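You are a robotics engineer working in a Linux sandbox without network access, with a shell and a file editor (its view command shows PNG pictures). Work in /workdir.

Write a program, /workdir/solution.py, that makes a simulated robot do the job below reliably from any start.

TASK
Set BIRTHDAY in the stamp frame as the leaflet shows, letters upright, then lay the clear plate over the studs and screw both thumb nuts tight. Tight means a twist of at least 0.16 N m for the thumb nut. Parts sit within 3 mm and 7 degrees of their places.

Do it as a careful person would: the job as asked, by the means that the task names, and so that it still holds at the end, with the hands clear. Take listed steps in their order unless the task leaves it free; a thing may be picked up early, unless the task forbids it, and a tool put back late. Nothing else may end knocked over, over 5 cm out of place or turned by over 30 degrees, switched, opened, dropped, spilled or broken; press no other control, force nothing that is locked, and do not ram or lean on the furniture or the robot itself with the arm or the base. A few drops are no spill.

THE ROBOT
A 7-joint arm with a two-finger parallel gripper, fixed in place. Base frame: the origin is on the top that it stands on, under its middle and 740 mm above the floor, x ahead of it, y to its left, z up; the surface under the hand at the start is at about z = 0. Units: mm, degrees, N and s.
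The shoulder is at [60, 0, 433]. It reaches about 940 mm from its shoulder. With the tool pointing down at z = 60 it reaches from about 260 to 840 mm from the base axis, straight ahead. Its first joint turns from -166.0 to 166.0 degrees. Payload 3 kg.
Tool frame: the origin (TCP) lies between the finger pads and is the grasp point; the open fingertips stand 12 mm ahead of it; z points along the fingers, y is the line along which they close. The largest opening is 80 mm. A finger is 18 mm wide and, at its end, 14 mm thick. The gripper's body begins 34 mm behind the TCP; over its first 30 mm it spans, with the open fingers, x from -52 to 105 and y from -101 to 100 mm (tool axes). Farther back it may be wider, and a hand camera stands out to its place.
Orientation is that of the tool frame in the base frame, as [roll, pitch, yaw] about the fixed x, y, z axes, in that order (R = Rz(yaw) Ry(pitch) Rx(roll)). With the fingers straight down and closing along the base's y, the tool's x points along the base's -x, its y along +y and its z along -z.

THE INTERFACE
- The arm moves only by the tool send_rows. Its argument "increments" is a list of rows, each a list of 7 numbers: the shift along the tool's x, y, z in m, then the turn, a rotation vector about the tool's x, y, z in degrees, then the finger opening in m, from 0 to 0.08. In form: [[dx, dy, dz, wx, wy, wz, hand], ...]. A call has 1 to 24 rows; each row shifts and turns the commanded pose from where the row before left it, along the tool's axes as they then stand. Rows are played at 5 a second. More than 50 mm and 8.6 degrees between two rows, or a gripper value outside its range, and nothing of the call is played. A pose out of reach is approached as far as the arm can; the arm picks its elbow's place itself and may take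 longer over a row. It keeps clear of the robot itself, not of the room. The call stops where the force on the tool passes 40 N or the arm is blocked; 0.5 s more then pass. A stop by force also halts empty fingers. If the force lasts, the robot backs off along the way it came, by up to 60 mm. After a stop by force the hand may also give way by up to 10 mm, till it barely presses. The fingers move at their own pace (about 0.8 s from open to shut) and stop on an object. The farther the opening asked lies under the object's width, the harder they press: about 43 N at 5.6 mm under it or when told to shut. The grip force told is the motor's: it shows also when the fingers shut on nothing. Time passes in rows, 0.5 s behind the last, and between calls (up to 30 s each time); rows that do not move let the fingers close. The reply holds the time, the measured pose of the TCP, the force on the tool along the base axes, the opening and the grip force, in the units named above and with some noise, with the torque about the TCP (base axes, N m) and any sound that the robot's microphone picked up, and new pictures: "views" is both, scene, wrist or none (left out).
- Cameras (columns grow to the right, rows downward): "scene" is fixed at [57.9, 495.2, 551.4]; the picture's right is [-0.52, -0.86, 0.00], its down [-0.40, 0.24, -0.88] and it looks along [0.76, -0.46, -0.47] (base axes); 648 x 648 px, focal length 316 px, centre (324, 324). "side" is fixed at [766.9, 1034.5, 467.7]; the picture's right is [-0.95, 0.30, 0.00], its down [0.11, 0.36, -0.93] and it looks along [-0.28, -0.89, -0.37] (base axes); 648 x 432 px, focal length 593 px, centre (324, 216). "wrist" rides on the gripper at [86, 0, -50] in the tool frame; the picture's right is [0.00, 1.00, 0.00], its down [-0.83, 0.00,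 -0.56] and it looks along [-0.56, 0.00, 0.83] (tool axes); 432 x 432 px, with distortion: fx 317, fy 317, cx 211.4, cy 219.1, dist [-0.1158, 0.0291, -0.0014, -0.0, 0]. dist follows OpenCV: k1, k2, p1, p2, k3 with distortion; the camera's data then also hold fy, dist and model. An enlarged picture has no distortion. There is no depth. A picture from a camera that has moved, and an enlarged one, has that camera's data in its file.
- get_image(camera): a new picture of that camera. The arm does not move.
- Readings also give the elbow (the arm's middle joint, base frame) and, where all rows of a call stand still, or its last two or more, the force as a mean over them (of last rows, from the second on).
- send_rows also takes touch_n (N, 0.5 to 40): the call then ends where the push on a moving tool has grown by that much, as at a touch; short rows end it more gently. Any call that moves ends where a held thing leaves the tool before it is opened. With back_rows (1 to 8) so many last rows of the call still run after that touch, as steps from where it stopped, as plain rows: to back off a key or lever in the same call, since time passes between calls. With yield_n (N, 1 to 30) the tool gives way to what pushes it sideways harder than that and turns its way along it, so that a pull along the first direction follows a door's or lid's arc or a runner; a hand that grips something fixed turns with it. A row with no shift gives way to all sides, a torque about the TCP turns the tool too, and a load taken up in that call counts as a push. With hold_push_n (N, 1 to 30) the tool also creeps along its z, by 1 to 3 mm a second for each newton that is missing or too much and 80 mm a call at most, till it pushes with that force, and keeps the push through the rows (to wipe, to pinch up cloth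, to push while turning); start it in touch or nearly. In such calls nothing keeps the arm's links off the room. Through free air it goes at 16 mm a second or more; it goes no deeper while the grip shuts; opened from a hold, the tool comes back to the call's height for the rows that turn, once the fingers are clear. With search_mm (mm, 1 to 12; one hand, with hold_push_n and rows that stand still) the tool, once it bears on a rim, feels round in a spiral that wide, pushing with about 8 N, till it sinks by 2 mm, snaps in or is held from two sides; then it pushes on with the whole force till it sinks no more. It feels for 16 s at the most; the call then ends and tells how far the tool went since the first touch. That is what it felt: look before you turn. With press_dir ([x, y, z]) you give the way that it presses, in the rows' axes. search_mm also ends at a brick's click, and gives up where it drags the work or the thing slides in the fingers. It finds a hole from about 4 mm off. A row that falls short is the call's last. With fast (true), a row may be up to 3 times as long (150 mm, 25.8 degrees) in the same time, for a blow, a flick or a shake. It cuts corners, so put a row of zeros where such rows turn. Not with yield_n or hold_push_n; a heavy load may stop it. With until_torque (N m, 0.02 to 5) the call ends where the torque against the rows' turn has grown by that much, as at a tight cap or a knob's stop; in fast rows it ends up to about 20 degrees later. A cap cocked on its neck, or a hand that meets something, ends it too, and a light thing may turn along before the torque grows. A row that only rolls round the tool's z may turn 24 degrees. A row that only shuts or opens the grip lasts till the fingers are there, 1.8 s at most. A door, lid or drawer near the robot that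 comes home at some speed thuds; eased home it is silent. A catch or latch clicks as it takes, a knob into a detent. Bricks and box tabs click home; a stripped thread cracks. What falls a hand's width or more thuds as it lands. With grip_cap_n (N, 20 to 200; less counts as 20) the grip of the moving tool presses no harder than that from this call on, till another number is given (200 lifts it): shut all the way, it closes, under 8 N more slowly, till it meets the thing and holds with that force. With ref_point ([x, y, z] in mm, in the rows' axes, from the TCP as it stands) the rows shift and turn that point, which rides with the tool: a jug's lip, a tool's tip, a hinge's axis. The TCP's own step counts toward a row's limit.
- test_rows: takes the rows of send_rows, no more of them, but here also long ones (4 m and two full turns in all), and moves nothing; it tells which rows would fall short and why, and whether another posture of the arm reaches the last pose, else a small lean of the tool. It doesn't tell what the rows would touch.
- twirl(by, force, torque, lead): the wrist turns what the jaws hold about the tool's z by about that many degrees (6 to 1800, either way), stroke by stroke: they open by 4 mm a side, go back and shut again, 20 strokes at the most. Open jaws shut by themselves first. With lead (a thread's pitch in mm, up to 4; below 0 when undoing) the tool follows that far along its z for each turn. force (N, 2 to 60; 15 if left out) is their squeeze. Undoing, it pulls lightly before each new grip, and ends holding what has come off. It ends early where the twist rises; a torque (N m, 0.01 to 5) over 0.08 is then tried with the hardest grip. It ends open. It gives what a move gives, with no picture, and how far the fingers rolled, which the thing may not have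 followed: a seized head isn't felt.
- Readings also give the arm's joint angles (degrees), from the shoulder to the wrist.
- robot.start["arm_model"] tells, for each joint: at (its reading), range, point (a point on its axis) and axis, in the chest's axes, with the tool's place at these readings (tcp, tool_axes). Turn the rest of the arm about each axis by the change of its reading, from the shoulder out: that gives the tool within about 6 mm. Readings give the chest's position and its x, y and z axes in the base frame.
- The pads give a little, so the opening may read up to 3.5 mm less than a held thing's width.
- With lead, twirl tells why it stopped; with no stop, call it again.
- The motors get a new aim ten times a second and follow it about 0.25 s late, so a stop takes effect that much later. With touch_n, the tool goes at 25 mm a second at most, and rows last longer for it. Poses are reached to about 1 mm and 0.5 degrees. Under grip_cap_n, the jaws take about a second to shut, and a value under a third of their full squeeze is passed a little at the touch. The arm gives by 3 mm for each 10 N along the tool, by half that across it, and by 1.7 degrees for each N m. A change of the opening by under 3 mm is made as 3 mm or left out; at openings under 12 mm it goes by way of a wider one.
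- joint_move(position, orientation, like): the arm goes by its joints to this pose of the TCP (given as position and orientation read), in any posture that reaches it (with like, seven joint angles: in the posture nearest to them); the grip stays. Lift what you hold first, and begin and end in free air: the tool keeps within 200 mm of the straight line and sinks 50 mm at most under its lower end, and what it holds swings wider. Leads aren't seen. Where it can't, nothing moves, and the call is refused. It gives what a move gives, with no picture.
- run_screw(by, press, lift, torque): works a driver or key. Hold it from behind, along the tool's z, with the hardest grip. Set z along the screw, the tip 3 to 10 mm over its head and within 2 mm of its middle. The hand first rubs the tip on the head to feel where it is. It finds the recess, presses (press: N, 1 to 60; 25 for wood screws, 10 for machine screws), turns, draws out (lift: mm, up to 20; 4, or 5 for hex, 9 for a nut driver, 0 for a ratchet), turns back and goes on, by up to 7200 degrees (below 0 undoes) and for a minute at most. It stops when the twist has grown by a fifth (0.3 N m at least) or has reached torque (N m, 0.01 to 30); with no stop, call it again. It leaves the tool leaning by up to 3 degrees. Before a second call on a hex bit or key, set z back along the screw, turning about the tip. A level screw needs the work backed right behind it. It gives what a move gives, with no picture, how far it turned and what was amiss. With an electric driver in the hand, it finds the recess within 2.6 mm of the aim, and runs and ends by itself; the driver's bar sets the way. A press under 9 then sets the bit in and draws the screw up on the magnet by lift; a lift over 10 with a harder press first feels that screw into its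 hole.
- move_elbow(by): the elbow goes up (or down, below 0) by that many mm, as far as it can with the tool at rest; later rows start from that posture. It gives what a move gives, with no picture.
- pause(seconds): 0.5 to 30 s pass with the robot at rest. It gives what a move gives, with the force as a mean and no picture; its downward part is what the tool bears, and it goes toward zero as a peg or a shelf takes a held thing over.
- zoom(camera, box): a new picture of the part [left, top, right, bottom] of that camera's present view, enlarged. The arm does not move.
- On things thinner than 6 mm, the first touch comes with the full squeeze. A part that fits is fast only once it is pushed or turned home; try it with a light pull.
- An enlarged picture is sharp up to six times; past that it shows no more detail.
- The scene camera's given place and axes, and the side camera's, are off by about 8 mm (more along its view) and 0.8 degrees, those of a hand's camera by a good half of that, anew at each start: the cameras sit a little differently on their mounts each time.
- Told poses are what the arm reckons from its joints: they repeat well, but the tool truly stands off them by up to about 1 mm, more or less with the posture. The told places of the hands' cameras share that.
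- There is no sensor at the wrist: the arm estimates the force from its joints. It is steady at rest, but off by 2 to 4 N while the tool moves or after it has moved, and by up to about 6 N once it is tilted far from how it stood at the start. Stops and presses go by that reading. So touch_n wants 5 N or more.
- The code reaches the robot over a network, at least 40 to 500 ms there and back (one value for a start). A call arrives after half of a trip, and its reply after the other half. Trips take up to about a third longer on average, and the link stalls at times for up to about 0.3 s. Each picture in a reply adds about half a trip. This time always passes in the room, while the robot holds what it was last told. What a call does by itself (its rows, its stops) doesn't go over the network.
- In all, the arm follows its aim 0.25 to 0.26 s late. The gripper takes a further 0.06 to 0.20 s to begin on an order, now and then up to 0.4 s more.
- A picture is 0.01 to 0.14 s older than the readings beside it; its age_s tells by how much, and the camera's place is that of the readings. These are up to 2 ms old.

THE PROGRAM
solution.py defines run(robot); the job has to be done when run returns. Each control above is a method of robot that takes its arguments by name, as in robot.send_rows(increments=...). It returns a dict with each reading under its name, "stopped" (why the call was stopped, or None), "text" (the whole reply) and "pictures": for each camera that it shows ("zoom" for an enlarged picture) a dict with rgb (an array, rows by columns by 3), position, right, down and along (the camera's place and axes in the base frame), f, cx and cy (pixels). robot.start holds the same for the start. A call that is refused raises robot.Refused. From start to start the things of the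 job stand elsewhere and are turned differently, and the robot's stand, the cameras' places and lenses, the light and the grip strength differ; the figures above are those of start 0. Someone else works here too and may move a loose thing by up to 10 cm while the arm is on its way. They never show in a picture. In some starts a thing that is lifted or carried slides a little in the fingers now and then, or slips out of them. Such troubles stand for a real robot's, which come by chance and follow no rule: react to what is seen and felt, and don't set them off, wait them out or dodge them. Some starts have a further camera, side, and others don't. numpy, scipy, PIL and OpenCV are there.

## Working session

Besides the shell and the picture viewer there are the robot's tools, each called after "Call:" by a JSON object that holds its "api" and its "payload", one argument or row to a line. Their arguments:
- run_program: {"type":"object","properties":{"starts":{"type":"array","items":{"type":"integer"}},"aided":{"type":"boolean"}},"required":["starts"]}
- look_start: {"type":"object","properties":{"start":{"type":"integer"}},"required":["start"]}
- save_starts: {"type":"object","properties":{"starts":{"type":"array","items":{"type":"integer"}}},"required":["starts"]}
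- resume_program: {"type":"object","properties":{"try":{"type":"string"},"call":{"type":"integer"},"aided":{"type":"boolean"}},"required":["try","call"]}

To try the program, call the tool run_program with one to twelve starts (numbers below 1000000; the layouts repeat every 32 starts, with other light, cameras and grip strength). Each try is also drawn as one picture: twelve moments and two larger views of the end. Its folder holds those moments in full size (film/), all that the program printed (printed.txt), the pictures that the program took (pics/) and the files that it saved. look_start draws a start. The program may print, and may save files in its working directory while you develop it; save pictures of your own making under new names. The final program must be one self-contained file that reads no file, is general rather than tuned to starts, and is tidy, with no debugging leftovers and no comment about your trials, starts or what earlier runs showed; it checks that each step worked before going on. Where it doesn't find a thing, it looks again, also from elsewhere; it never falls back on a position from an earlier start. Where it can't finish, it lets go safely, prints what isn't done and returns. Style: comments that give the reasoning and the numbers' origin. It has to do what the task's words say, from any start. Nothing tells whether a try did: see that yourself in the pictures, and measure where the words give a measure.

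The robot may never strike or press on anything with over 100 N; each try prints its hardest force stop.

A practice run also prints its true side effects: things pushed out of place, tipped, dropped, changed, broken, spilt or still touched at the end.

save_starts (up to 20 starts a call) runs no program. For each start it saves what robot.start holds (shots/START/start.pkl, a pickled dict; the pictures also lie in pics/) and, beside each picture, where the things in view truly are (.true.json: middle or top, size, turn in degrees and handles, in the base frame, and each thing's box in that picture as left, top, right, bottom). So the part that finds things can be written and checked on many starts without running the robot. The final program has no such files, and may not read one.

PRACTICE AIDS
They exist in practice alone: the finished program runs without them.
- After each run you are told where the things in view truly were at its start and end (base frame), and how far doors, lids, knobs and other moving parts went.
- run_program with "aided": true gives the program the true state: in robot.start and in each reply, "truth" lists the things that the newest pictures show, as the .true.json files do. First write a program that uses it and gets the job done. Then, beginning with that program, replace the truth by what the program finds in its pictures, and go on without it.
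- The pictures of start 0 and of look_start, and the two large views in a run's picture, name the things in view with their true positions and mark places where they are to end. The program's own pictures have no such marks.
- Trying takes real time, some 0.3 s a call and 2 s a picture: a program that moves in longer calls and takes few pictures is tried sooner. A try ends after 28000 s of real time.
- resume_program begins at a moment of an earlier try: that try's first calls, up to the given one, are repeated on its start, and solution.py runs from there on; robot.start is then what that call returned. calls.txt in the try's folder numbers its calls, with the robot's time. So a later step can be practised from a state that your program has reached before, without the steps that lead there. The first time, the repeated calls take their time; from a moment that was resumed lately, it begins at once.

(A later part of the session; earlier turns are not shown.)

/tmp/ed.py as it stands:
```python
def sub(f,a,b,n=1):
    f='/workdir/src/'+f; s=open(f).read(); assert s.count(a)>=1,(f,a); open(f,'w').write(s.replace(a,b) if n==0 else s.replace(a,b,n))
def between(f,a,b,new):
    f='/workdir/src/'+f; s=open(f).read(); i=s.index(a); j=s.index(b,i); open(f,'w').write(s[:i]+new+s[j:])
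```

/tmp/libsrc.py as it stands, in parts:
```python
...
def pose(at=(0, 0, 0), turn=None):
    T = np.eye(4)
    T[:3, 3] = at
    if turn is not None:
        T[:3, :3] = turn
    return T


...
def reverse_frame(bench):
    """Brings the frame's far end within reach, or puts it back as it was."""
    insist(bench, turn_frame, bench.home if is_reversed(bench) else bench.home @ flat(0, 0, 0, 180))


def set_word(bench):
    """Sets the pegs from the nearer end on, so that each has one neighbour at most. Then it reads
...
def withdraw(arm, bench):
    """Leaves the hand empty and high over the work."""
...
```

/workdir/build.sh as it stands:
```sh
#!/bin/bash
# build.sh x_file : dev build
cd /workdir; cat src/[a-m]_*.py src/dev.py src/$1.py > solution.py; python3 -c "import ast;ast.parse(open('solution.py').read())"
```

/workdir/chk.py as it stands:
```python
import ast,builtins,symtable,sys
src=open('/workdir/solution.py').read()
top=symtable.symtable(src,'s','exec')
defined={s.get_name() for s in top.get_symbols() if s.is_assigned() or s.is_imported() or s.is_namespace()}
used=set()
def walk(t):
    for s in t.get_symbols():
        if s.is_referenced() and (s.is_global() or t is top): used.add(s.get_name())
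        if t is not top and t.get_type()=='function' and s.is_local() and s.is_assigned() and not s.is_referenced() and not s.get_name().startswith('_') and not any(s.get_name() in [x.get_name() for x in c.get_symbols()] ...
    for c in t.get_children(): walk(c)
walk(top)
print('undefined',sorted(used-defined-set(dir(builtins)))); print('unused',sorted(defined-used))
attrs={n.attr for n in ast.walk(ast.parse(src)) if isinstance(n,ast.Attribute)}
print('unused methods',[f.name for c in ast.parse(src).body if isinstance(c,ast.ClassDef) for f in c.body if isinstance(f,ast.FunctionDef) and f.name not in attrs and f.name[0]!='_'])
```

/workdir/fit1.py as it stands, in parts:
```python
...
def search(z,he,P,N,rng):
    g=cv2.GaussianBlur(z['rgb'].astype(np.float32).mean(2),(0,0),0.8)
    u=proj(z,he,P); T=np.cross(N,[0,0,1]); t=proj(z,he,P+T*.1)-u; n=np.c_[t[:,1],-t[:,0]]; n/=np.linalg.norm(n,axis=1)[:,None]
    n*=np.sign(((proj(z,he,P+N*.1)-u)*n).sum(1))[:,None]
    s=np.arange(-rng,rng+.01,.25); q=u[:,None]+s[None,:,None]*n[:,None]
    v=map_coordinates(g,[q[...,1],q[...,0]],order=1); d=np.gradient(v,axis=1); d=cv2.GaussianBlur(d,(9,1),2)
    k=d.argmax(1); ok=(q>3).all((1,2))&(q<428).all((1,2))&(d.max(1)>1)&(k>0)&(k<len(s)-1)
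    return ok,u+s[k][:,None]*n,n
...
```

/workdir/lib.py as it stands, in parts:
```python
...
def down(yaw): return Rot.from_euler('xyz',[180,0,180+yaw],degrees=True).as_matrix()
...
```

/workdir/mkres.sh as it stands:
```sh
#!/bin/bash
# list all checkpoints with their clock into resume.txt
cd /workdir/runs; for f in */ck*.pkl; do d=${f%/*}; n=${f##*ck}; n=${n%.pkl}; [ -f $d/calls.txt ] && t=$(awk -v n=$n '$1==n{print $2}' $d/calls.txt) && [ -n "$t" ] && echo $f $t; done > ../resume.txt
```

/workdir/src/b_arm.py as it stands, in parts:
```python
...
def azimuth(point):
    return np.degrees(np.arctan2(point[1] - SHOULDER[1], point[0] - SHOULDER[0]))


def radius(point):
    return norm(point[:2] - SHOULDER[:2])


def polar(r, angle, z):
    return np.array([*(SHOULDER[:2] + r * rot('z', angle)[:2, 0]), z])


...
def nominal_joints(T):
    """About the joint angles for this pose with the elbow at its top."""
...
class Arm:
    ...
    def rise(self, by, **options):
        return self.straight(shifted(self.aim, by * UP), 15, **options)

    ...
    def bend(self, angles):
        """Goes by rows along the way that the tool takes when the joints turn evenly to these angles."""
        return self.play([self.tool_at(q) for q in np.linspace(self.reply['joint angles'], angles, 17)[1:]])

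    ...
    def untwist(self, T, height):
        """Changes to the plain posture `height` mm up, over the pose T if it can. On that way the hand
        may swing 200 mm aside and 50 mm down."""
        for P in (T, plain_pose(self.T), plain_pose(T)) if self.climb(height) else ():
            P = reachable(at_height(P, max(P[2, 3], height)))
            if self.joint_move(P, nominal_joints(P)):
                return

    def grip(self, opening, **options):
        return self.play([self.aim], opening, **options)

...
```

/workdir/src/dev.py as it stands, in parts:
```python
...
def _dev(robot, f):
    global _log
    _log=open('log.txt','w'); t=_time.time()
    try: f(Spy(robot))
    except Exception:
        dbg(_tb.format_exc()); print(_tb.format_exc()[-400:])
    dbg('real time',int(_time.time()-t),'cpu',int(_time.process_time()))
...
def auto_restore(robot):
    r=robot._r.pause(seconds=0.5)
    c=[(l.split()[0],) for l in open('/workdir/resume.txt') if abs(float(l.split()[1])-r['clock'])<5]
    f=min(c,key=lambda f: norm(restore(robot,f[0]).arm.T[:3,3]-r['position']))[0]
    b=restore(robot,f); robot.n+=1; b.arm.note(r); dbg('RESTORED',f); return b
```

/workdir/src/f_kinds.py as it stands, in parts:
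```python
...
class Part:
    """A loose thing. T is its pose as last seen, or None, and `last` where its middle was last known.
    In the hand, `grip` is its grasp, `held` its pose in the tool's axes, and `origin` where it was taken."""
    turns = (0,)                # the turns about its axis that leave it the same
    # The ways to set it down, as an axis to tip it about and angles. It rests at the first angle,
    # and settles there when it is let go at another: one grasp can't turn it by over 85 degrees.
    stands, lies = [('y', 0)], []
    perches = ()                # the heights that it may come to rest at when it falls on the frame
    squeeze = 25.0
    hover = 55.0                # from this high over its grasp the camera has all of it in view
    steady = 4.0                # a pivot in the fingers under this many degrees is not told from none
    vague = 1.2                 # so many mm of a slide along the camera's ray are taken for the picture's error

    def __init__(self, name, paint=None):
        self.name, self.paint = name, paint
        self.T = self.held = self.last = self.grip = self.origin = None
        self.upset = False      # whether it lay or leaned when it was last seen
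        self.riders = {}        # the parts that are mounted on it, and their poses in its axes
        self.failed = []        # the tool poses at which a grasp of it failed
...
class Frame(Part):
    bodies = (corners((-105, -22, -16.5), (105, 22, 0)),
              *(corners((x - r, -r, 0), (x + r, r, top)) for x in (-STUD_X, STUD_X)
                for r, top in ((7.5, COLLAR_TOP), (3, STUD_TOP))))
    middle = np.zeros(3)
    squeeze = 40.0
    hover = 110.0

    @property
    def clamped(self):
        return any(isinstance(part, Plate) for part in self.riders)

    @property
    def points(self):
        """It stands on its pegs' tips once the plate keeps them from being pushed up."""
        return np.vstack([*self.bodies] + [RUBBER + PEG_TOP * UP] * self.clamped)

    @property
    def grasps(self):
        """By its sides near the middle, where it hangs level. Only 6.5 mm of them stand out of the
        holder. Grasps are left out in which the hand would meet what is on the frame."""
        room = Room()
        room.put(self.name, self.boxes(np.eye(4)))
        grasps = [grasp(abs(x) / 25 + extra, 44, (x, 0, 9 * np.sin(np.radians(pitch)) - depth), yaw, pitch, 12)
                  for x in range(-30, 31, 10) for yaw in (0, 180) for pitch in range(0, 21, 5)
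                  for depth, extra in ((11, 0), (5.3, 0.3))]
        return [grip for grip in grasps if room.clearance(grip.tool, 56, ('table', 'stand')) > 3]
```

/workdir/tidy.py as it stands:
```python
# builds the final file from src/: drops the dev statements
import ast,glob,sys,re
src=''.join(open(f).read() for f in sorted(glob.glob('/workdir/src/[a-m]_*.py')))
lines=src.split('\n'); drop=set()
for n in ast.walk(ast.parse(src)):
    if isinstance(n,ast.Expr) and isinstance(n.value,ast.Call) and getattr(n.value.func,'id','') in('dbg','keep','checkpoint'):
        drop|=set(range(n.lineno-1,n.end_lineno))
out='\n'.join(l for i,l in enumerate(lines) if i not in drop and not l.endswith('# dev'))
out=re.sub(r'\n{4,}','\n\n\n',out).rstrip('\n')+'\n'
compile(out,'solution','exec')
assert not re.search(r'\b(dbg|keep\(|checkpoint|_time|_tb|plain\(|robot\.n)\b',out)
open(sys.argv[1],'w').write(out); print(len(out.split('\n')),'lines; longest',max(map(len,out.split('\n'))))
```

Call:
{"api": "run_program", "payload": {
  "starts": [109,108],
  "aided": true
}}

```text
start 109: the program ran to its end; ended at 1476 s after 790 calls; force stops 0; side effects: none; picture: runs/062_start109/film.png
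truly, at the start (base frame, mm): teal letter peg middle [221.0, 411.0, 17.0], turned -124.0 degrees; red letter peg middle [487.0, 214.0, 17.0], turned -23.0 degrees; pink letter peg middle [541.0, 571.0, 17.0], turned -75.0 degrees; green letter peg middle [251.0, 326.0, 17.0], turned 1.0 degrees; purple letter peg middle [520.0, 96.0, 17.0], turned -151.0 degrees; yellow letter peg middle [607.0, 278.0, 17.0], turned 154.0 degrees; orange letter peg middle [477.0, 494.0, 17.0], turned -55.0 degrees; blue letter peg middle [661.0, 296.0, 17.0], turned 7.0 degrees; clear clamp plate middle [413.0, 546.0, 21.0], turned 44.0 degrees; thumb nut middle [516.0, 533.0, 7.0], turned 111.0 degrees; thumb nut middle [642.0, 397.0, 7.0], turned 68.0 degrees; grey letter peg middle [406.0, 368.0, 23.0], turned 45.0 degrees; brown letter peg middle [425.0, 293.0, 23.0], turned 45.0 degrees; letter rack middle [430.0, 345.0, 9.0], turned 45.0 degrees
truly, at the end (base frame, mm): teal letter peg middle [622.0, 560.0, 25.0], turned 45.0 degrees; red letter peg middle [574.0, 511.0, 25.0], turned 45.0 degrees; pink letter peg middle [658.0, 595.0, 25.0], turned 45.0 degrees; green letter peg middle [610.0, 548.0, 25.0], turned 45.0 degrees; purple letter peg middle [646.0, 583.0, 25.0], turned 45.0 degrees; yellow letter peg middle [598.0, 536.0, 25.0], turned 45.0 degrees; orange letter peg middle [586.0, 524.0, 25.0], turned 45.0 degrees; blue letter peg middle [634.0, 572.0, 25.0], turned 45.0 degrees; clear clamp plate middle [617.0, 552.0, 44.0], turned -135.0 degrees; thumb nut middle [555.0, 493.0, 54.0], turned 3.0 degrees; thumb nut middle [677.0, 614.0, 54.0], turned -99.0 degrees; stamp frame middle [616.0, 553.0, 34.0], turned 45.0 degrees; clamp board middle [453.0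, 584.0, 9.0], turned 44.0 degrees; birthday stamp leaflet middle [373.0, 741.0, 133.0], turned 49.0 degrees; grey letter peg middle [406.0, 368.0, 23.0], turned 45.0 degrees; letter rack middle [430.0, 345.0, 9.0], turned 45.0 degrees
Trying again, since the arm was stopped: stopped in row 8: the held thing left the tool; the commanded pose is now the measured one.
The peg H has slid in the fingers.
Trying again, since the arm was stopped: stopped in row 9: the held thing left the tool; the commanded pose is now the measured one.
The peg Y has slid in the fingers.
The plate has slid in the fingers.
The first nut is tight: the pads slipped on it at about 0.21 N m.
The second nut is tight: the pads slipped on it at about 0.22 N m.
BIRTHDAY is set, the plate is on and both nuts are tight.

start 108: the program ran to its end; ended at 1494 s after 822 calls; force stops 0; side effects: none; picture: runs/062_start108/film.png
truly, at the start (base frame, mm): teal letter peg middle [382.0, -387.0, 17.0], turned -108.0 degrees; red letter peg middle [427.0, -354.0, 17.0], turned -161.0 degrees; pink letter peg middle [257.0, -241.0, 17.0], turned -109.0 degrees; green letter peg middle [60.0, -664.0, 17.0], turned 113.0 degrees; purple letter peg middle [216.0, -306.0, 17.0], turned -145.0 degrees; yellow letter peg middle [262.0, -341.0, 17.0], turned 129.0 degrees; orange letter peg middle [107.0, -190.0, 17.0], turned 24.0 degrees; blue letter peg middle [71.0, -435.0, 17.0], turned 80.0 degrees; clear clamp plate middle [61.0, -540.0, 21.0], turned 135.0 degrees; thumb nut middle [-44.0, -399.0, 16.0], turned -4.0 degrees; thumb nut middle [19.0, -407.0, 7.0], turned -146.0 degrees; brown letter peg middle [273.0, -495.0, 23.0], turned 135.0 degrees; letter rack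 middle [221.0, -490.0, 9.0], turned 135.0 degrees; grey letter peg middle [198.0, -513.0, 23.0], turned 135.0 degrees; stamp frame middle [12.0, -302.0, 34.0], turned 135.0 degrees; clamp board middle [22.0, -501.0, 9.0], turned 135.0 degrees
truly, at the end (base frame, mm): teal letter peg middle [7.0, -297.0, 25.0], turned 135.0 degrees; red letter peg middle [55.0, -345.0, 25.0], turned 135.0 degrees; pink letter peg middle [-29.0, -260.0, 25.0], turned 135.0 degrees; green letter peg middle [19.0, -309.0, 25.0], turned 135.0 degrees; purple letter peg middle [-17.0, -272.0, 25.0], turned 135.0 degrees; yellow letter peg middle [31.0, -321.0, 25.0], turned 135.0 degrees; orange letter peg middle [43.0, -333.0, 25.0], turned 135.0 degrees; blue letter peg middle [-5.0, -284.0, 25.0], turned 135.0 degrees; clear clamp plate middle [13.0, -302.0, 44.0], turned 135.0 degrees; thumb nut middle [73.0, -364.0, 54.0], turned -115.0 degrees; thumb nut middle [-48.0, -241.0, 54.0], turned -107.0 degrees; stamp frame middle [13.0, -303.0, 34.0], turned 135.0 degrees; clamp board middle [22.0, -501.0, 9.0], turned 135.0 degrees; grey letter peg middle [198.0, -513.0, 23.0], turned 135.0 degrees; letter rack middle [221.0, -490.0, 9.0], turned 135.0 degrees; brown letter peg middle [273.0, -495.0, 23.0], turned 135.0 degrees
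Trying again, since the arm was stopped: a pose was out of reach.
The first nut is tight: the pads slipped on it at about 0.31 N m.
Trying again, since the second nut is not where it was.
The second nut is tight: the pads slipped on it at about 0.29 N m.
BIRTHDAY is set, the plate is on and both nuts are tight.
```

```bash
cd /workdir; grep -n -A14 "^MOVE frame" runs/062_start109/log.txt | grep -v "pause\|zoom" | cut -c1-190 | head -48; grep -h "gripped frame" runs/0[3-6]*/log.txt | awk '{print $NF}' | sort -n | uniq -c | tr '\n' ';'; grep -h "TROUBLE.*frame" runs/0[3-6]*/log.txt | sort | uniq -c; grep -B6 "TROUBLE" runs/062_start108/log.txt | cut -c1-230
```

```text
669:MOVE frame stage cost 1.2 width 44  tool in part [-2.08  0.    8.08] lean 10 10 start 0.7 end 0.3 place 0.0 cpu 66
670-   . 529 send_ 15  t944.5 p[586.2, 524.5, 129.6] o[-175.0, -0.5, -41.0] F[-0.7, 0.5, -0.6] Mz-0.22 g56.3/0.2 q[47, 55, -2, 79, 3, 39, -95]  
671-   . 530 send_ 15  t948.3 p[614.9, 551.9, 146.9] o[179.9, -9.8, 45.1] F[1.8, 0.2, -1.0] Mz-0.35 g56.3/0.0 q[36, 60, 11, 70, -14, 40, -173]  
674-   word [0, 1, 2, 3, 4, 5, 6, 7] seen 41.4 scale 1.003 [617.35 553.81  41.  ]
675-   seen off [ 0.43 -0.45  0.03] [ 0.    0.   -0.05]
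676-   . 533 send_ 10  t954.6 p[615.2, 552.4, 58.8] o[-180.0, -9.8, 45.1] F[0.0, -1.5, -1.7] Mz-0.09 g56.3/0.0 q[37, 72, 10, 61, -15, 37, -173]  
677-   . 534 send_ 2  t955.8 p[616.5, 551.5, 58.6] o[180.0, -9.8, 44.5] F[-0.7, -1.4, -2.3] Mz-0.08 g56.3/0.0 q[37, 72, 10, 61, -15, 37, -172]  
678-   . 535 send_ 2  t957.1 p[615.2, 552.6, 58.4] o[-179.9, -10.3, 44.9] F[0.4, -0.8, -2.0] Mz-0.1 g56.3/0.0 q[37, 72, 10, 61, -16, 36, -172]  
679-   . 536 send_ 2  t958.3 p[616.1, 552.6, 58.3] o[-179.9, -10.2, 44.9] F[0.0, -0.4, -1.7] Mz-0.18 g56.3/0.0 q[37, 72, 11, 61, -16, 36, -173]  
680-   . 537 send_ 7 {'touch_n': 8} t960.5 p[615.6, 552.7, 37.5] o[-179.9, -10.3, 44.9] F[-0.4, 0.9, -0.8] Mz0.03 g56.3/0.0 q[37, 76, 10, 58, -16, 36, -173]  
681-   . 538 send_ 1 {'grip_cap_n': 40.0} t962.4 p[615.4, 552.9, 37.7] o[179.9, -10.1, 45.1] F[-0.6, 0.9, 1.8] Mz0.04 g43.5/21.5 q[38, 76, 10, 57, -16, 37, -173]  
682-   gripped frame off [-0.26  0.72  1.09] [ 0.06 -0.1   0.22] gap 43.5
683-   . 539 send_ 1  t963.5 p[615.2, 551.9, 49.6] o[-180.0, -10.0, 44.8] F[-1.1, 0.4, -4.2] Mz-0.38 g43.5/20.6 q[37, 74, 11, 60, -16, 37, -172]  
--
691:MOVE frame final cost 1.2 width 44  tool in part [2.08 0.   8.08] lean 10 10 start 0.3 end 0.7 place 0.0 cpu 69
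692-   . 547 send_ 17  t987.8 p[595.0, 221.7, 102.0] o[-179.6, -0.3, -154.0] F[-1.3, -0.1, -2.0] Mz-0.27 g56.5/0.0 q[49, 42, -24, 115, 34, 28, -26]  
693-   . 548 send_ 16  t991.8 p[594.4, 223.8, 138.9] o[179.8, -10.0, -67.4] F[-0.3, 0.9, -2.5] Mz-0.17 g56.5/0.1 q[45, 36, -20, 118, 3, 28, -87]  
696-   word [0, 1, 2, 3, 4, 5, 6, 7] seen 32.8 scale 1.000 [595.36 222.02  33.  ]
697-   seen off [0.09 0.07 0.  ] [0.   0.   0.15]
698-   . 551 send_ 10  t998.1 p[594.0, 223.6, 50.8] o[179.8, -10.0, -67.5] F[-0.9, -0.4, -1.3] Mz-0.08 g56.5/0.0 q[41, 48, -15, 113, 5, 20, -86]  
699-   . 552 send_ 2  t999.3 p[594.6, 223.7, 50.7] o[-179.9, -10.1, -67.2] F[-0.6, -1.2, -2.2] Mz-0.04 g56.5/0.0 q[42, 48, -16, 113, 6, 20, -87]  
700-   . 553 send_ 7 {'touch_n': 8} t1001.5 p[594.3, 223.6, 28.5] o[-179.9, -10.1, -67.2] F[0.3, 0.4, -1.5] Mz-0.08 g56.5/0.0 q[41, 51, -15, 112, 6, 18, -87]  
701-   . 554 send_ 1 {'grip_cap_n': 40.0} t1003.2 p[594.4, 223.7, 28.7] o[-179.9, -10.1, -67.2] F[0.1, 0.4, -0.6] Mz-0.06 g43.8/21.2 q[41, 51, -15, 112, 6, 18, -87]  
702-   gripped frame off [-0.18 -0.24  0.09] [-0.12 -0.1   0.12] gap 43.8
703-   . 555 send_ 2  t1004.6 p[594.5, 223.9, 43.5] o[-179.9, -10.0, -67.2] F[-0.8, -0.5, -5.0] Mz-0.09 g43.8/21.0 q[41, 49, -15, 113, 5, 19, -87]  
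704-   . 556 send_ 24  t1010.3 p[614.8, 552.6, 71.2] o[-179.9, -10.3, 44.7] F[0.5, 0.0, -2.3] Mz-0.1 g43.8/20.7 q[35, 70, 14, 63, -20, 37, -170]  
705-   . 557 send_ 3  t1011.8 p[616.2, 555.8, 63.1] o[170.7, -12.2, 46.4] F[1.6, -0.3, -2.7] Mz-0.23 g43.8/20.9 q[41, 71, 6, 62, -25, 35, -162]  
--
922:MOVE frame stage cost 1.2 width 44  tool in part [2.08 0.   8.08] lean 10 10 start 0.7 end 0.3 place 0.0 cpu 79
923-   . 745 send_ 15  t1380.5 p[586.5, 523.9, 129.8] o[-174.8, -0.2, -41.1] F[-0.8, 0.0, -0.1] Mz-0.26 g56.3/0.1 q[46, 55, -1, 79, 2, 39, -95]  
924-   . 746 send_ 15  t1384.3 p[614.6, 552.2, 147.0] o[180.0, -10.1, 45.1] F[-0.3, 0.4, -1.7] Mz-0.23 g56.3/0.1 q[34, 60, 14, 70, -17, 40, -171]  
927-   word [0, 1, 2, 3, 4, 5, 6, 7] seen 41.5 scale 1.006 [616.1  553.74  41.  ]
928-   seen off [-0.81 -0.53  0.03] [ 0.    0.   -0.41]
929-   . 749 send_ 10  t1390.0 p[613.8, 551.8, 59.2] o[180.0, -10.1, 45.1] F[0.8, 1.3, -0.9] Mz-0.19 g56.3/0.0 q[36, 72, 13, 62, -19, 37, -171]  
930-   . 750 send_ 2  t1391.3 p[614.4, 552.5, 58.3] o[-180.0, -10.1, 44.5] F[1.1, 2.0, -1.1] Mz-0.11 g56.3/0.0 q[36, 72, 13, 61, -19, 37, -171]  
931-   . 751 send_ 2  t1392.5 p[614.4, 552.4, 58.3] o[-180.0, -10.1, 44.6] F[1.2, 2.0, -1.3] Mz-0.11 g56.3/0.0 q[36, 72, 13, 61, -19, 37, -171]  
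932-   . 752 send_ 7 {'touch_n': 8} t1394.7 p[614.7, 551.9, 37.5] o[-180.0, -10.1, 44.5] F[1.6, 0.8, 1.7] Mz-0.08 g56.3/0.0 q[36, 76, 12, 58, -19, 37, -171]  
933-   . 753 send_ 1 {'grip_cap_n': 40.0} t1396.9 p[614.5, 552.2, 37.5] o[179.9, -9.9, 44.4] F[0.6, 0.1, 2.8] Mz0.03 g43.5/20.7 q[36, 76, 12, 58, -19, 37, -171]  
934-   gripped frame off [-0.02  0.03  0.93] [ 0.12  0.1  -0.11] gap 43.5
935-   . 754 send_ 1  t1397.9 p[614.0, 551.8, 50.0] o[179.9, -9.8, 44.3] F[1.4, 1.6, -4.4] Mz-0.15 g43.5/20.7 q[36, 74, 13, 60, -19, 37, -170]  
936-   . 755 send_ 17  t1402.3 p[605.1, 449.2, 77.4] o[-172.9, 2.7, -46.4] F[0.1, 2.8, -2.5] Mz-0.28 g43.5/20.8 q[39, 56, 0, 89, 7, 28, -100]  
--
943:MOVE frame final cost 1.2 width 44  tool in part [-2.08  0.    8.08] lean 10 10 start 0.3 end 0.7 place 0.0 cpu 81
944-   . 762 send_ 16  t1421.5 p[585.0, 232.3, 99.3] o[179.7, 0.3, -155.8] F[-0.3, 1.0, -1.0] Mz-0.38 g56.5/0.0 q[48, 42, -22, 117, 34, 26, -23]  
945-   . 763 send_ 16  t1425.6 p[583.8, 234.3, 137.6] o[-179.8, -9.5, -65.5] F[0.5, 0.9, -2.0] Mz-0.27 g56.5/0.0 q[44, 34, -17, 120, 1, 26, -86]  
948-   word [0, 1, 2, 3, 4, 5, 6, 7] seen 32.7 scale 0.998 [584.52 233.54  33.  ]
949-   seen off [0.54 0.26 0.  ] [0.   0.   0.59]
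950-   . 766 send_ 10  t1431.4 p[584.6, 235.3, 49.2] o[-180.0, -10.0, -65.0] F[-0.7, 0.7, 0.2] Mz0.08 g56.5/0.0 q[41, 47, -14, 114, 1, 19, -85]  
      1 43.0;     51 43.2;      4 43.3;     16 43.4;      3 43.5;     13 43.6;      1 43.8;     37 TROUBLE the frame does not sit in its holder
   . 118 send_ 16  t213.5 p[-16.2, -275.2, 82.8] o[-179.6, 0.3, 135.0] F[-0.5, -1.8, 1.1] Mz-0.12 g21.4/22.3 q[-121, 28, 0, 151, -114, 0, 38]  
UNTWIST [-121.4, 28.1, -0.5, 151.2, -114.8, -0.5, 38.0]
   . 119 send_ 9  t216.0 p[-16.0, -273.7, 258.5] o[-179.5, 0.1, 135.0] F[-0.6, -0.1, -0.8] Mz-0.11 g21.4/22.1 q[-31, 8, -79, 145, -164, -32, 101]  ['out of reach, approached as far as the arm can: row 6 (row 6: joint 5, 6 at its e
HOIST [ -31.4    8.7  -79.2  145.9 -164.4  -32.9  101.4] [-71.59 -46.86 -72.86 161.86]
   . 120 send_ 16  t219.4 p[-3.4, -277.6, 319.5] o[162.9, 36.5, 98.8] F[-0.4, 1.2, -1.4] Mz0.07 g21.4/22.5 q[-64, -24, -74, 159, -144, -28, 85]  ["out of reach, approached as far as the arm can: row 12 (row 12: the arm would meet 
   . 121 send_ 16  t222.9 p[-21.8, -310.9, 140.6] o[-179.5, 10.9, 127.4] F[-1.2, -0.2, 0.1] Mz-0.25 g21.4/22.3 q[47, -23, -163, 142, -162, -11, 98]  ['out of reach, approached as far as the arm can: row 13 (row 13: joint 3, 5 at i
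TROUBLE the arm was stopped: a pose was out of reach 
--
   height [0.37 0.08 0.08] free [0.27 0.51 1.11]
CHECKPOINT 594 nut
MOVE second nut final cost 0.0 width 23  tool in part [0. 0. 1.] lean 0 0 start 0.0 end 0.0 place 0.0 cpu 81
   . 595 send_ 17  t1090.4 p[-43.0, -400.0, 78.3] o[179.9, -0.3, -179.6] F[-1.0, 1.6, -0.3] Mz0.06 g34.7/0.2 q[-118, 30, 6, 145, -40, 5, -73]  
   . 596 pause 0 {'seconds': 0.5} t1091.6 p[-43.0, -400.1, 78.5] o[179.9, -0.3, -179.7] F[-1.1, 1.6, -0.3] Mz0.05 g34.7/0.0 q[-118, 30, 6, 145, -40, 5, -73]  
   . 597 zoom
TROUBLE the second nut is not where it was 
```

```bash
cd /workdir && grep -c "TROUBLE the frame does not sit" runs/0[3-6]*/log.txt | grep -v ":0"; grep -B16 -A22 "TROUBLE the arm was stopped" runs/062_start108/log.txt | grep -v "pause\|zoom" | cut -c1-175; grep -n "opening" src/i_plan.py
```

```text
runs/033_start13/log.txt:8
runs/033_start17/log.txt:8
runs/033_start18/log.txt:8
runs/033_start29/log.txt:6
runs/033_start6/log.txt:7
   seen off [-0.22  1.19  0.  ] [0.   0.   0.02]
   . 111 send_ 5  t200.9 p[218.2, -304.1, 56.6] o[-179.8, -0.4, -144.6] F[-0.3, -0.9, 0.2] Mz0.05 g34.3/0.0 q[-81, 34, 4, 145, -91, 2, -22]  
   . 112 send_ 2  t202.1 p[218.3, -304.2, 56.6] o[-180.0, 0.3, -144.6] F[-1.0, -1.2, 0.5] Mz-0.02 g34.3/0.0 q[-82, 34, 4, 145, -89, 2, -24]  
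   . 113 send_ 2  t203.3 p[218.4, -304.1, 57.8] o[179.8, -0.2, -144.6] F[-1.6, -0.6, -0.6] Mz-0.03 g34.3/0.0 q[-82, 34, 4, 146, -88, 2, -25]  
   . 114 send_ 2  t204.6 p[218.3, -304.2, 56.7] o[180.0, 0.3, -145.1] F[-1.8, -0.9, 1.0] Mz0.01 g34.3/0.1 q[-82, 34, 4, 145, -89, 2, -24]  
   . 115 send_ 7 {'touch_n': 8} t206.8 p[218.0, -304.1, 34.6] o[-180.0, 0.3, -145.0] F[-1.3, -0.3, -0.2] Mz-0.03 g34.3/0.0 q[-81, 39, 3, 141, -98, 2, -15]  
   . 116 send_ 1 {'grip_cap_n': 25.0} t208.4 p[218.1, -304.6, 34.8] o[-179.8, 0.2, -145.2] F[-1.0, -0.9, -0.3] Mz-0.08 g21.4/22.4 q[-81, 39, 3, 141, -99, 2, -14]  
   gripped peg A off [-0.39  0.03 -0.2 ] [-0.2   0.2  -0.46] gap 21.4
   . 117 send_ 1  t209.4 p[218.6, -304.5, 49.8] o[-179.8, 0.2, -145.2] F[-1.1, -0.3, -0.8] Mz-0.03 g21.4/22.2 q[-80, 36, 3, 144, -93, 1, -19]  
   . 118 send_ 16  t213.5 p[-16.2, -275.2, 82.8] o[-179.6, 0.3, 135.0] F[-0.5, -1.8, 1.1] Mz-0.12 g21.4/22.3 q[-121, 28, 0, 151, -114, 0, 38]  
UNTWIST [-121.4, 28.1, -0.5, 151.2, -114.8, -0.5, 38.0]
   . 119 send_ 9  t216.0 p[-16.0, -273.7, 258.5] o[-179.5, 0.1, 135.0] F[-0.6, -0.1, -0.8] Mz-0.11 g21.4/22.1 q[-31, 8, -79, 145, -164, -32, 101]  ['out of reach, approached a
HOIST [ -31.4    8.7  -79.2  145.9 -164.4  -32.9  101.4] [-71.59 -46.86 -72.86 161.86]
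   . 120 send_ 16  t219.4 p[-3.4, -277.6, 319.5] o[162.9, 36.5, 98.8] F[-0.4, 1.2, -1.4] Mz0.07 g21.4/22.5 q[-64, -24, -74, 159, -144, -28, 85]  ["out of reach, approached as 
   . 121 send_ 16  t222.9 p[-21.8, -310.9, 140.6] o[-179.5, 10.9, 127.4] F[-1.2, -0.2, 0.1] Mz-0.25 g21.4/22.3 q[47, -23, -163, 142, -162, -11, 98]  ['out of reach, approached
TROUBLE the arm was stopped: a pose was out of reach 
   . 122 send_ 1  t223.9 p[-21.3, -310.5, 150.8] o[-179.5, 10.9, 127.4] F[-0.4, 0.6, -2.1] Mz-0.04 g21.4/22.1 q[47, -21, -163, 142, -162, -12, 98]  
   . 123 send_ 16  t226.3 p[25.9, -326.8, 141.4] o[-176.0, 10.4, 155.2] F[-1.5, 0.5, 0.7] Mz0.07 g21.4/22.4 q[56, -23, -162, 140, -164, -11, 82]  ['out of reach, approached as
UNTWIST [56.2, -23.8, -162.9, 140.6, -164.8, -11.7, 82.1]
   . 124 send_ 7  t228.1 p[26.0, -326.7, 283.6] o[-176.0, 10.4, 155.1] F[-0.5, 0.0, -1.1] Mz-0.03 g21.4/22.1 q[55, -1, -161, 141, -162, -32, 85]  ['out of reach, approached as
HOIST [  55.6   -1.5 -161.3  141.3 -162.9  -32.8   85.5] [  55.15   31.12 -159.    154.02]
   . 125 send_ 16  t232.2 p[25.3, -329.9, 378.0] o[-147.0, 8.3, 152.7] F[-0.6, 1.6, -1.1] Mz0.09 g21.4/22.0 q[44, 34, -154, 156, -138, -25, 66]  
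REFUSED [ 309.2  -403.11  380.  ]
REFUSED [  16.07 -417.7   380.  ]
REFUSED [ 309.2  -403.11  380.  ]
   . 126 send_ 18  t237.8 p[157.2, -405.2, 237.1] o[-166.2, -10.8, -137.6] F[-1.7, -0.1, 0.0] Mz0.17 g21.4/22.1 q[-28, 18, -57, 136, -136, -21, 14]  
   . 127 move_ 0 {'by': 80} t238.9 p[157.0, -405.2, 237.3] o[-166.2, -10.8, -137.7] F[-1.8, -0.1, -0.2] Mz0.17 g21.4/22.3 q[-28, 18, -57, 136, -136, -21, 14]  ['out of reach, 
   . 128 send_ 17  t243.1 p[309.7, -402.4, 80.1] o[179.8, 0.2, -58.2] F[-1.3, -0.2, 0.1] Mz-0.25 g21.4/22.7 q[-45, 51, -18, 100, -152, -32, -23]  
   held peg A across 0.09 y 0.01 ray -0.45 pivot 0.9 met 0.96 
   . 131 send_ 5  t247.6 p[309.1, -402.3, 43.1] o[179.9, 0.2, -58.2] F[0.1, -1.3, -0.2] Mz-0.05 g21.4/22.3 q[-45, 56, -19, 98, -147, -31, -27]  
   . 132 send_ 8 {'touch_n': 6} t250.0 p[309.2, -402.5, 35.0] o[179.9, 0.2, -58.2] F[-1.2, 0.3, 3.4] Mz-0.05 g21.4/22.1 q[-46, 57, -19, 98, -147, -30, -27]  
   . 133 send_ 1  t251.2 p[309.0, -402.5, 34.2] o[179.9, 0.2, -58.2] F[-1.4, 0.2, 0.4] Mz-0.03 g34.3/0.1 q[-46, 57, -19, 98, -147, -30, -27]  
   . 134 send_ 2  t252.4 p[309.1, -403.0, 64.3] o[179.9, 0.2, -58.2] F[-2.0, 0.6, -0.2] Mz-0.08 g34.3/0.1 q[-44, 53, -21, 100, -147, -32, -27]  
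MOVE peg A final cost 0.7 width 22  tool in part [-2.5  0.   2. ] lean 0 0 start 0.0 end 0.6 place 0.0 cpu 30
   . 135 send_ 2  t254.2 p[309.6, -402.2, 90.2] o[-180.0, 0.0, -58.2] F[-0.6, -0.5, -0.9] Mz-0.17 g34.3/0.1 q[-46, 49, -17, 101, -154, -33, -21]  
UNTWIST [-46.4, 49.4, -17.7, 101.6, -154.9, -33.0, -21.4]
5:# A stance is the hand's pose and opening for one place.
7:Stance = collections.namedtuple('Stance', 'cost place tool opening')
49:        """The cost of what stands round the hand and the opening that goes with it, or None."""
52:            opening = width + 2 * play
54:            clear = self.room.clearance(shifted(tool, 3 * UP), opening, self.but)
55:            if clear < 0.5 or min(self.room.clearance(tool, gap, self.but) for gap in (opening, width)) < 0.7:
59:                best = cost, opening
```

```bash
cd /workdir && for f in runs/057*/log.txt runs/062*/log.txt runs/039*/log.txt; do echo -n "$(echo $f | cut -d/ -f2):$(grep -c ^UNTWIST $f)/$(grep -c ^HOIST $f)/$(grep -c ^REFUSED $f) "; done; echo; cat > /tmp/ut.py <<'E'
import glob,re,numpy as np
for f in sorted(glob.glob('runs/057*/log.txt')+glob.glob('runs/062*/log.txt')+glob.glob('runs/039*/log.txt')):
    L=open(f).read().split('\n')
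    for i,l in enumerate(L):
        if l.startswith('UNTWIST'):
            nx=L[i+1]; pv=next(x for x in L[i::-1] if ' p[' in x)
            if 'out of reach' in nx or abs(eval(re.search(r' q(\[.*?\])',nx).group(1))[2])>45 if ' q[' in nx else False:
                g=lambda s:(lambda p:'r%d z%d '%(np.hypot(p[0]-60,p[1]),p[2]))(eval(re.search(r' p(\[.*?\])',s).group(1)))+re.search(r' q(\[.*?\])',s).group(1)
                print(f[5:-8],g(pv),'->',g(nx),'OOR'*('out of reach' in nx),'|',L[i+2][:22])
E
python /tmp/ut.py | cut -c1-170; sed -n 47,61p src/i_plan.py; ls runs/062_start108/ck*
```

```text
057_start76:4/3/3 057_start77:0/0/0 057_start78:0/0/0 057_start79:0/0/0 057_start80:0/0/0 057_start81:0/0/0 057_start82:0/0/0 057_start83:0/0/0 057_start84:0/0/0 057_start85:0/0/0 057_start86:1/0/0 057_start87:0/0/0 062_start108:3/3/3 062_start109:0/0/0 039_start33:0/0/0 039_start34:0/0/0 039_start37:0/0/0 039_start39:0/0/0 039_start41:2/0/0 039_start43:0/0/0 039_start45:0/0/0 039_start47:0/0/0 039_start49:0/0/0 039_start55:0/0/0 039_start58:0/0/0 039_start63:0/0/0 
057_start76 r284 z83 [-119, 27, -2, 151, -111, -1, 35] -> r285 z258 [-31, 8, -80, 146, -163, -32, 100] OOR | HOIST [ -31.     8.8  
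057_start76 r327 z141 [56, -23, -163, 140, -164, -11, 82] -> r326 z283 [56, -1, -162, 141, -163, -33, 86] OOR | HOIST [  56.4   -1.3 -
057_start76 r471 z90 [-44, 49, -20, 102, -151, -32, -25] -> r469 z122 [-48, 43, -13, 104, -163, -32, -14] OOR | HOIST [ -48.9   43.6  
062_start108 r285 z82 [-121, 28, 0, 151, -114, 0, 38] -> r284 z258 [-31, 8, -79, 145, -164, -32, 101] OOR | HOIST [ -31.4    8.7  
062_start108 r328 z141 [56, -23, -162, 140, -164, -11, 82] -> r328 z283 [55, -1, -161, 141, -162, -32, 85] OOR | HOIST [  55.6   -1.5 -
062_start108 r473 z90 [-46, 49, -17, 101, -154, -33, -21] -> r471 z111 [-49, 45, -12, 103, -162, -32, -15] OOR | HOIST [ -49.9   45.4  

    def crowding(self, tool, width):
        """The cost of what stands round the hand and the opening that goes with it, or None."""
        best = None
        for play, cost in ((6, 0.0), (3, 0.6)):
            opening = width + 2 * play
            # The fingertips may come close to what is under them, but want room at their sides.
            clear = self.room.clearance(shifted(tool, 3 * UP), opening, self.but)
            if clear < 0.5 or min(self.room.clearance(tool, gap, self.but) for gap in (opening, width)) < 0.7:
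                continue
            cost += max(5 - clear, 0) / 2
            if best is None or cost < best[0]:
                best = cost, opening
            if cost < 0.6:
                break
src/dev.py:23:            elif name=='test_rows': dbg('   .',s.n,name,r['text'][:300])
runs/062_start108/ck350.pkl
runs/062_start108/ck372.pkl
runs/062_start108/ck594.pkl
runs/062_start108/ck817.pkl
runs/062_start108/ck83.pkl
```

```bash
cd /workdir && export PYTHONPATH=/workdir:/tmp:$PYTHONPATH && python - <<'E'
from ed import *
sub('b_arm.py',"""        may swing 200 mm aside and 50 mm down.\"\"\"
""","""        may swing 200 mm aside and 50 mm down.\"\"\"
        at = self.T[:3, 3]
        if abs(self.reply['joint angles'][5]) < 15 and radius(at) < 400 and at[2] < height - 40:
            # Near the base a straight climb would bend the wrist back to its stop. So the hand goes
            # up and outward, which bends it forward, while the forearm rolls back.
            self.rise(30)
            self.bend(nominal_joints(pose(polar(420, azimuth(at), height), self.T[:3, :3])))
""")
sub('i_plan.py',"for play, cost in ((6, 0.0), (3, 0.6)):","for play, cost in ((self.part.play, 0.0), (3, 0.6)):")
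sub('f_kinds.py',"""    squeeze = 25.0
""","""    squeeze = 25.0
    play = 6.0                  # the open fingers stand this far off it, where they have room
""")
sub('f_kinds.py',"""    squeeze = 40.0
    hover = 110.0
""","""    squeeze = 40.0
    play = 4.0      # the holder's wall is 6.5 mm thick, and a fingertip could catch on its outside
    hover = 110.0
""")
E
cat > src/x_t3.py <<'E'

def _go(robot):
    b=auto_restore(robot)
    try: set_word(b); print('word set')
    finally: withdraw(b.arm,b)
def run(robot): _dev(robot,_go)
E
./mkres.sh >/dev/null 2>&1; grep "062_start108" resume.txt > /tmp/r.txt; cp /tmp/r.txt resume.txt; cat resume.txt; grep -n "self.part = \|self.part, " src/i_plan.py | head -3; ./build.sh x_t3
```

```text
062_start108/ck350.pkl 631.2
062_start108/ck372.pkl 667.2
062_start108/ck594.pkl 1080.3
062_start108/ck817.pkl 1490.8
062_start108/ck83.pkl 143.5
27:        self.room, self.part, self.but = room, part, (part.name,)
160:        plate, room, but = self.part, self.room, ('table', self.part.name, *loose)
```

Call:
{"api": "resume_program", "payload": {
  "try": "062_start108",
  "call": 83,
  "aided": true
}}

```text
start 108: the program ran to its end; ended at 569 s after 245 calls; force stops 0; side effects: none; picture: runs/063_start108/film.png
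truly, at the start (base frame, mm): teal letter peg middle [382.0, -387.0, 17.0], turned -108.0 degrees; red letter peg middle [427.0, -354.0, 17.0], turned -161.0 degrees; pink letter peg middle [257.0, -241.0, 17.0], turned -109.0 degrees; green letter peg middle [60.0, -664.0, 17.0], turned 113.0 degrees; purple letter peg middle [216.0, -306.0, 17.0], turned -145.0 degrees; yellow letter peg middle [262.0, -341.0, 17.0], turned 129.0 degrees; orange letter peg middle [107.0, -190.0, 17.0], turned 24.0 degrees; blue letter peg middle [71.0, -435.0, 17.0], turned 80.0 degrees; clear clamp plate middle [61.0, -540.0, 21.0], turned 135.0 degrees; thumb nut middle [-44.0, -399.0, 16.0], turned -4.0 degrees; thumb nut middle [19.0, -407.0, 7.0], turned -146.0 degrees; brown letter peg middle [273.0, -495.0, 23.0], turned 135.0 degrees; letter rack middle [221.0, -490.0, 9.0], turned 135.0 degrees; grey letter peg middle [198.0, -513.0, 23.0], turned 135.0 degrees; stamp frame middle [12.0, -302.0, 34.0], turned 135.0 degrees; clamp board middle [22.0, -501.0, 9.0], turned 135.0 degrees
truly, at the end (base frame, mm): teal letter peg middle [6.0, -296.0, 25.0], turned 134.0 degrees; red letter peg middle [55.0, -344.0, 25.0], turned 135.0 degrees; pink letter peg middle [-30.0, -259.0, 25.0], turned 135.0 degrees; green letter peg middle [18.0, -307.0, 25.0], turned 135.0 degrees; purple letter peg middle [-18.0, -271.0, 25.0], turned 135.0 degrees; yellow letter peg middle [31.0, -319.0, 25.0], turned 135.0 degrees; orange letter peg middle [42.0, -332.0, 25.0], turned 134.0 degrees; blue letter peg middle [-6.0, -284.0, 25.0], turned 135.0 degrees; clear clamp plate middle [61.0, -540.0, 21.0], turned 135.0 degrees; thumb nut middle [-44.0, -399.0, 16.0], turned -4.0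 degrees; thumb nut middle [19.0, -407.0, 7.0], turned -146.0 degrees; stamp frame middle [12.0, -302.0, 34.0], turned 135.0 degrees; clamp board middle [22.0, -501.0, 9.0], turned 135.0 degrees; birthday stamp leaflet middle [-162.0, -536.0, 133.0], turned 134.0 degrees; green brush head middle [-295.0, -178.0, 34.0], turned -45.0 degrees; grey letter peg middle [198.0, -513.0, 23.0], turned 135.0 degrees
word set
```

```bash
cd /workdir && grep -B1 -A8 "^UNTWIST" runs/063_start108/log.txt | grep -v "pause\|zoom" | cut -c1-175; grep -c "HOIST\|REFUSED\|TROUBLE" runs/063_start108/log.txt; for f in runs/057_start86 runs/039_start41 runs/057_start76; do grep -h "^UNTWIST" $f/log.txt; done; ls runs/062_start109/ck*; grep CHECKP runs/062_start109/log.txt
```

```text
   . 116 send_ 16  t208.6 p[-16.6, -274.6, 83.5] o[-179.9, 0.1, 134.6] F[-0.3, -0.9, -0.4] Mz-0.03 g21.4/22.1 q[-119, 27, -2, 151, -112, -1, 36]  
UNTWIST [-119.3, 27.9, -2.5, 151.5, -112.6, -1.3, 36.5]
   . 117 send_ 2  t210.0 p[-16.6, -275.1, 113.5] o[-179.8, 0.1, 134.6] F[-0.9, 0.0, -1.2] Mz0.1 g21.4/22.5 q[-112, 19, -10, 160, -84, -3, 7]  
   . 118 send_ 16  t214.1 p[-53.4, -405.2, 380.6] o[-180.0, 0.1, 134.6] F[-1.2, 0.1, -0.1] Mz0.12 g21.4/21.9 q[-103, -18, -1, 146, 0, 52, -59]  
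   . 119 send_ 1  t215.1 p[-53.5, -405.2, 380.3] o[-180.0, 0.0, 134.6] F[-0.7, 0.2, -0.1] Mz0.14 g21.4/21.9 q[-103, -18, -1, 146, 0, 51, -59]  
   . 120 joint 0 {'position': [-16.302471967548737, -274.7926107932169, 380.0], 'orientation': [-179.99999999999997, 0.19999983870112117, 134.81333725927044], 'like': [-105.65
   . 121 send_ 10  t219.8 p[-15.2, -275.2, 83.5] o[180.0, 0.2, 134.9] F[-1.3, 0.0, -0.6] Mz-0.03 g21.4/22.7 q[-109, 25, 5, 168, 10, -14, -68]  
   held peg A across -0.22 y 0.04 ray -0.68 pivot 0.9 met 0.92 
0
UNTWIST [53.9, 25.2, 11.6, 155.8, 87.0, -4.8, -22.4]
UNTWIST [30.8, 38.0, 7.5, 143.1, -100.7, 4.9, -42.4]
UNTWIST [48.2, 38.1, -10.3, 142.0, -92.5, -6.5, -43.2]
UNTWIST [-57.5, 24.7, -3.1, 151.3, -112.6, 6.6, -18.4]
UNTWIST [-119.1, 27.8, -2.7, 151.7, -111.8, -1.1, 35.4]
UNTWIST [56.9, -23.6, -163.5, 140.7, -164.9, -11.9, 82.4]
UNTWIST [-44.3, 49.3, -20.4, 102.9, -151.2, -32.6, -25.1]
runs/062_start109/ck339.pkl
runs/062_start109/ck364.pkl
runs/062_start109/ck528.pkl
runs/062_start109/ck571.pkl
runs/062_start109/ck744.pkl
runs/062_start109/ck82.pkl
CHECKPOINT 82 set the word
CHECKPOINT 339 lay the plate
CHECKPOINT 364 tighten both nuts
CHECKPOINT 528 nut
CHECKPOINT 571 turned
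CHECKPOINT 744 nut
```

```bash
cd /workdir && cat > src/x_t4.py <<'E'

def _go(robot):
    b=auto_restore(robot)
    try: reverse_frame(b); reverse_frame(b); print('turned twice')
    finally: withdraw(b.arm,b)
def run(robot): _dev(robot,_go)
E
./mkres.sh >/dev/null 2>&1; grep "062_start109" resume.txt > /tmp/r.txt; cp /tmp/r.txt resume.txt; ./build.sh x_t4
```

```text
(no output)
```

Call:
{"api": "resume_program", "payload": {
  "try": "062_start109",
  "call": 528,
  "aided": true
}}

```text
start 109: the program ran to its end; ended at 1133 s after 87 calls; force stops 0; side effects: none; picture: runs/064_start109/film.png
truly, at the start (base frame, mm): teal letter peg middle [221.0, 411.0, 17.0], turned -124.0 degrees; red letter peg middle [487.0, 214.0, 17.0], turned -23.0 degrees; pink letter peg middle [541.0, 571.0, 17.0], turned -75.0 degrees; green letter peg middle [251.0, 326.0, 17.0], turned 1.0 degrees; purple letter peg middle [520.0, 96.0, 17.0], turned -151.0 degrees; yellow letter peg middle [607.0, 278.0, 17.0], turned 154.0 degrees; orange letter peg middle [477.0, 494.0, 17.0], turned -55.0 degrees; blue letter peg middle [661.0, 296.0, 17.0], turned 7.0 degrees; clear clamp plate middle [413.0, 546.0, 21.0], turned 44.0 degrees; thumb nut middle [516.0, 533.0, 7.0], turned 111.0 degrees; thumb nut middle [642.0, 397.0, 7.0], turned 68.0 degrees; grey letter peg middle [406.0, 368.0, 23.0], turned 45.0 degrees; brown letter peg middle [425.0, 293.0, 23.0], turned 45.0 degrees; letter rack middle [430.0, 345.0, 9.0], turned 45.0 degrees
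truly, at the end (base frame, mm): teal letter peg middle [623.0, 559.0, 25.0], turned 44.0 degrees; red letter peg middle [575.0, 511.0, 25.0], turned 45.0 degrees; pink letter peg middle [659.0, 595.0, 25.0], turned 45.0 degrees; green letter peg middle [611.0, 547.0, 25.0], turned 45.0 degrees; purple letter peg middle [647.0, 583.0, 25.0], turned 45.0 degrees; yellow letter peg middle [599.0, 535.0, 25.0], turned 45.0 degrees; orange letter peg middle [587.0, 523.0, 25.0], turned 45.0 degrees; blue letter peg middle [635.0, 571.0, 25.0], turned 45.0 degrees; clear clamp plate middle [617.0, 552.0, 44.0], turned -135.0 degrees; thumb nut middle [556.0, 492.0, 54.0], turned 3.0 degrees; thumb nut middle [642.0, 397.0, 7.0], turned 68.0 degrees; stamp frame middle [617.0, 553.0, 34.0], turned 45.0 degrees; clamp board middle [453.0, 584.0, 9.0], turned 44.0 degrees; birthday stamp leaflet middle [373.0, 741.0, 133.0], turned 49.0 degrees; grey letter peg middle [406.0, 368.0, 23.0], turned 45.0 degrees; letter rack middle [430.0, 345.0, 9.0], turned 45.0 degrees
turned twice
```

```bash
cd /workdir && grep "gripped frame\|TROUBLE\|lowered" runs/064_start109/log.txt | cut -c1-120; python tidy.py solution.py && python chk.py | tail -3 && diff final_061.py solution.py; cp solution.py final_065.py; cp -r src src_bak_065
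```

```text
   gripped frame off [-0.32  0.66  0.98] [ 0.19 -0.3   0.04] gap 43.5
   gripped frame off [-0.01 -0.54 -0.39] [-0.02 -0.1   0.09] gap 43.8
   lowered 1.5356283238672326 [0.6, 0.4, -2.5]
   gripped frame off [ 0.05 -0.13  1.04] [ 0.2  -0.2  -0.01] gap 43.5
   gripped frame off [-0.24 -0.52  0.18] [-0.05  0.    0.27] gap 43.5
   lowered 1.1289926810388202 [0.3, 1.8, -3.3]
2855 lines; longest 132
undefined []
unused ['PLATE_HOLE', 'SOCKET_SIZE', 'run']
unused methods []
574a575,580
>         at = self.T[:3, 3]
>         if abs(self.reply['joint angles'][5]) < 15 and radius(at) < 400 and at[2] < height - 40:
>             # Near the base a straight climb would bend the wrist back to its stop. So the hand goes
>             # up and outward, which bends it forward, while the forearm rolls back.
>             self.rise(30)
>             self.bend(nominal_joints(pose(polar(420, azimuth(at), height), self.T[:3, :3])))
1362a1369
>     play = 6.0                  # the open fingers stand this far off it, where they have room
1592a1600
>     play = 4.0      # the holder's wall is 6.5 mm thick, and a fingertip could catch on its outside
2084c2092
<         for play, cost in ((6, 0.0), (3, 0.6)):
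---
>         for play, cost in ((self.part.play, 0.0), (3, 0.6)):
```

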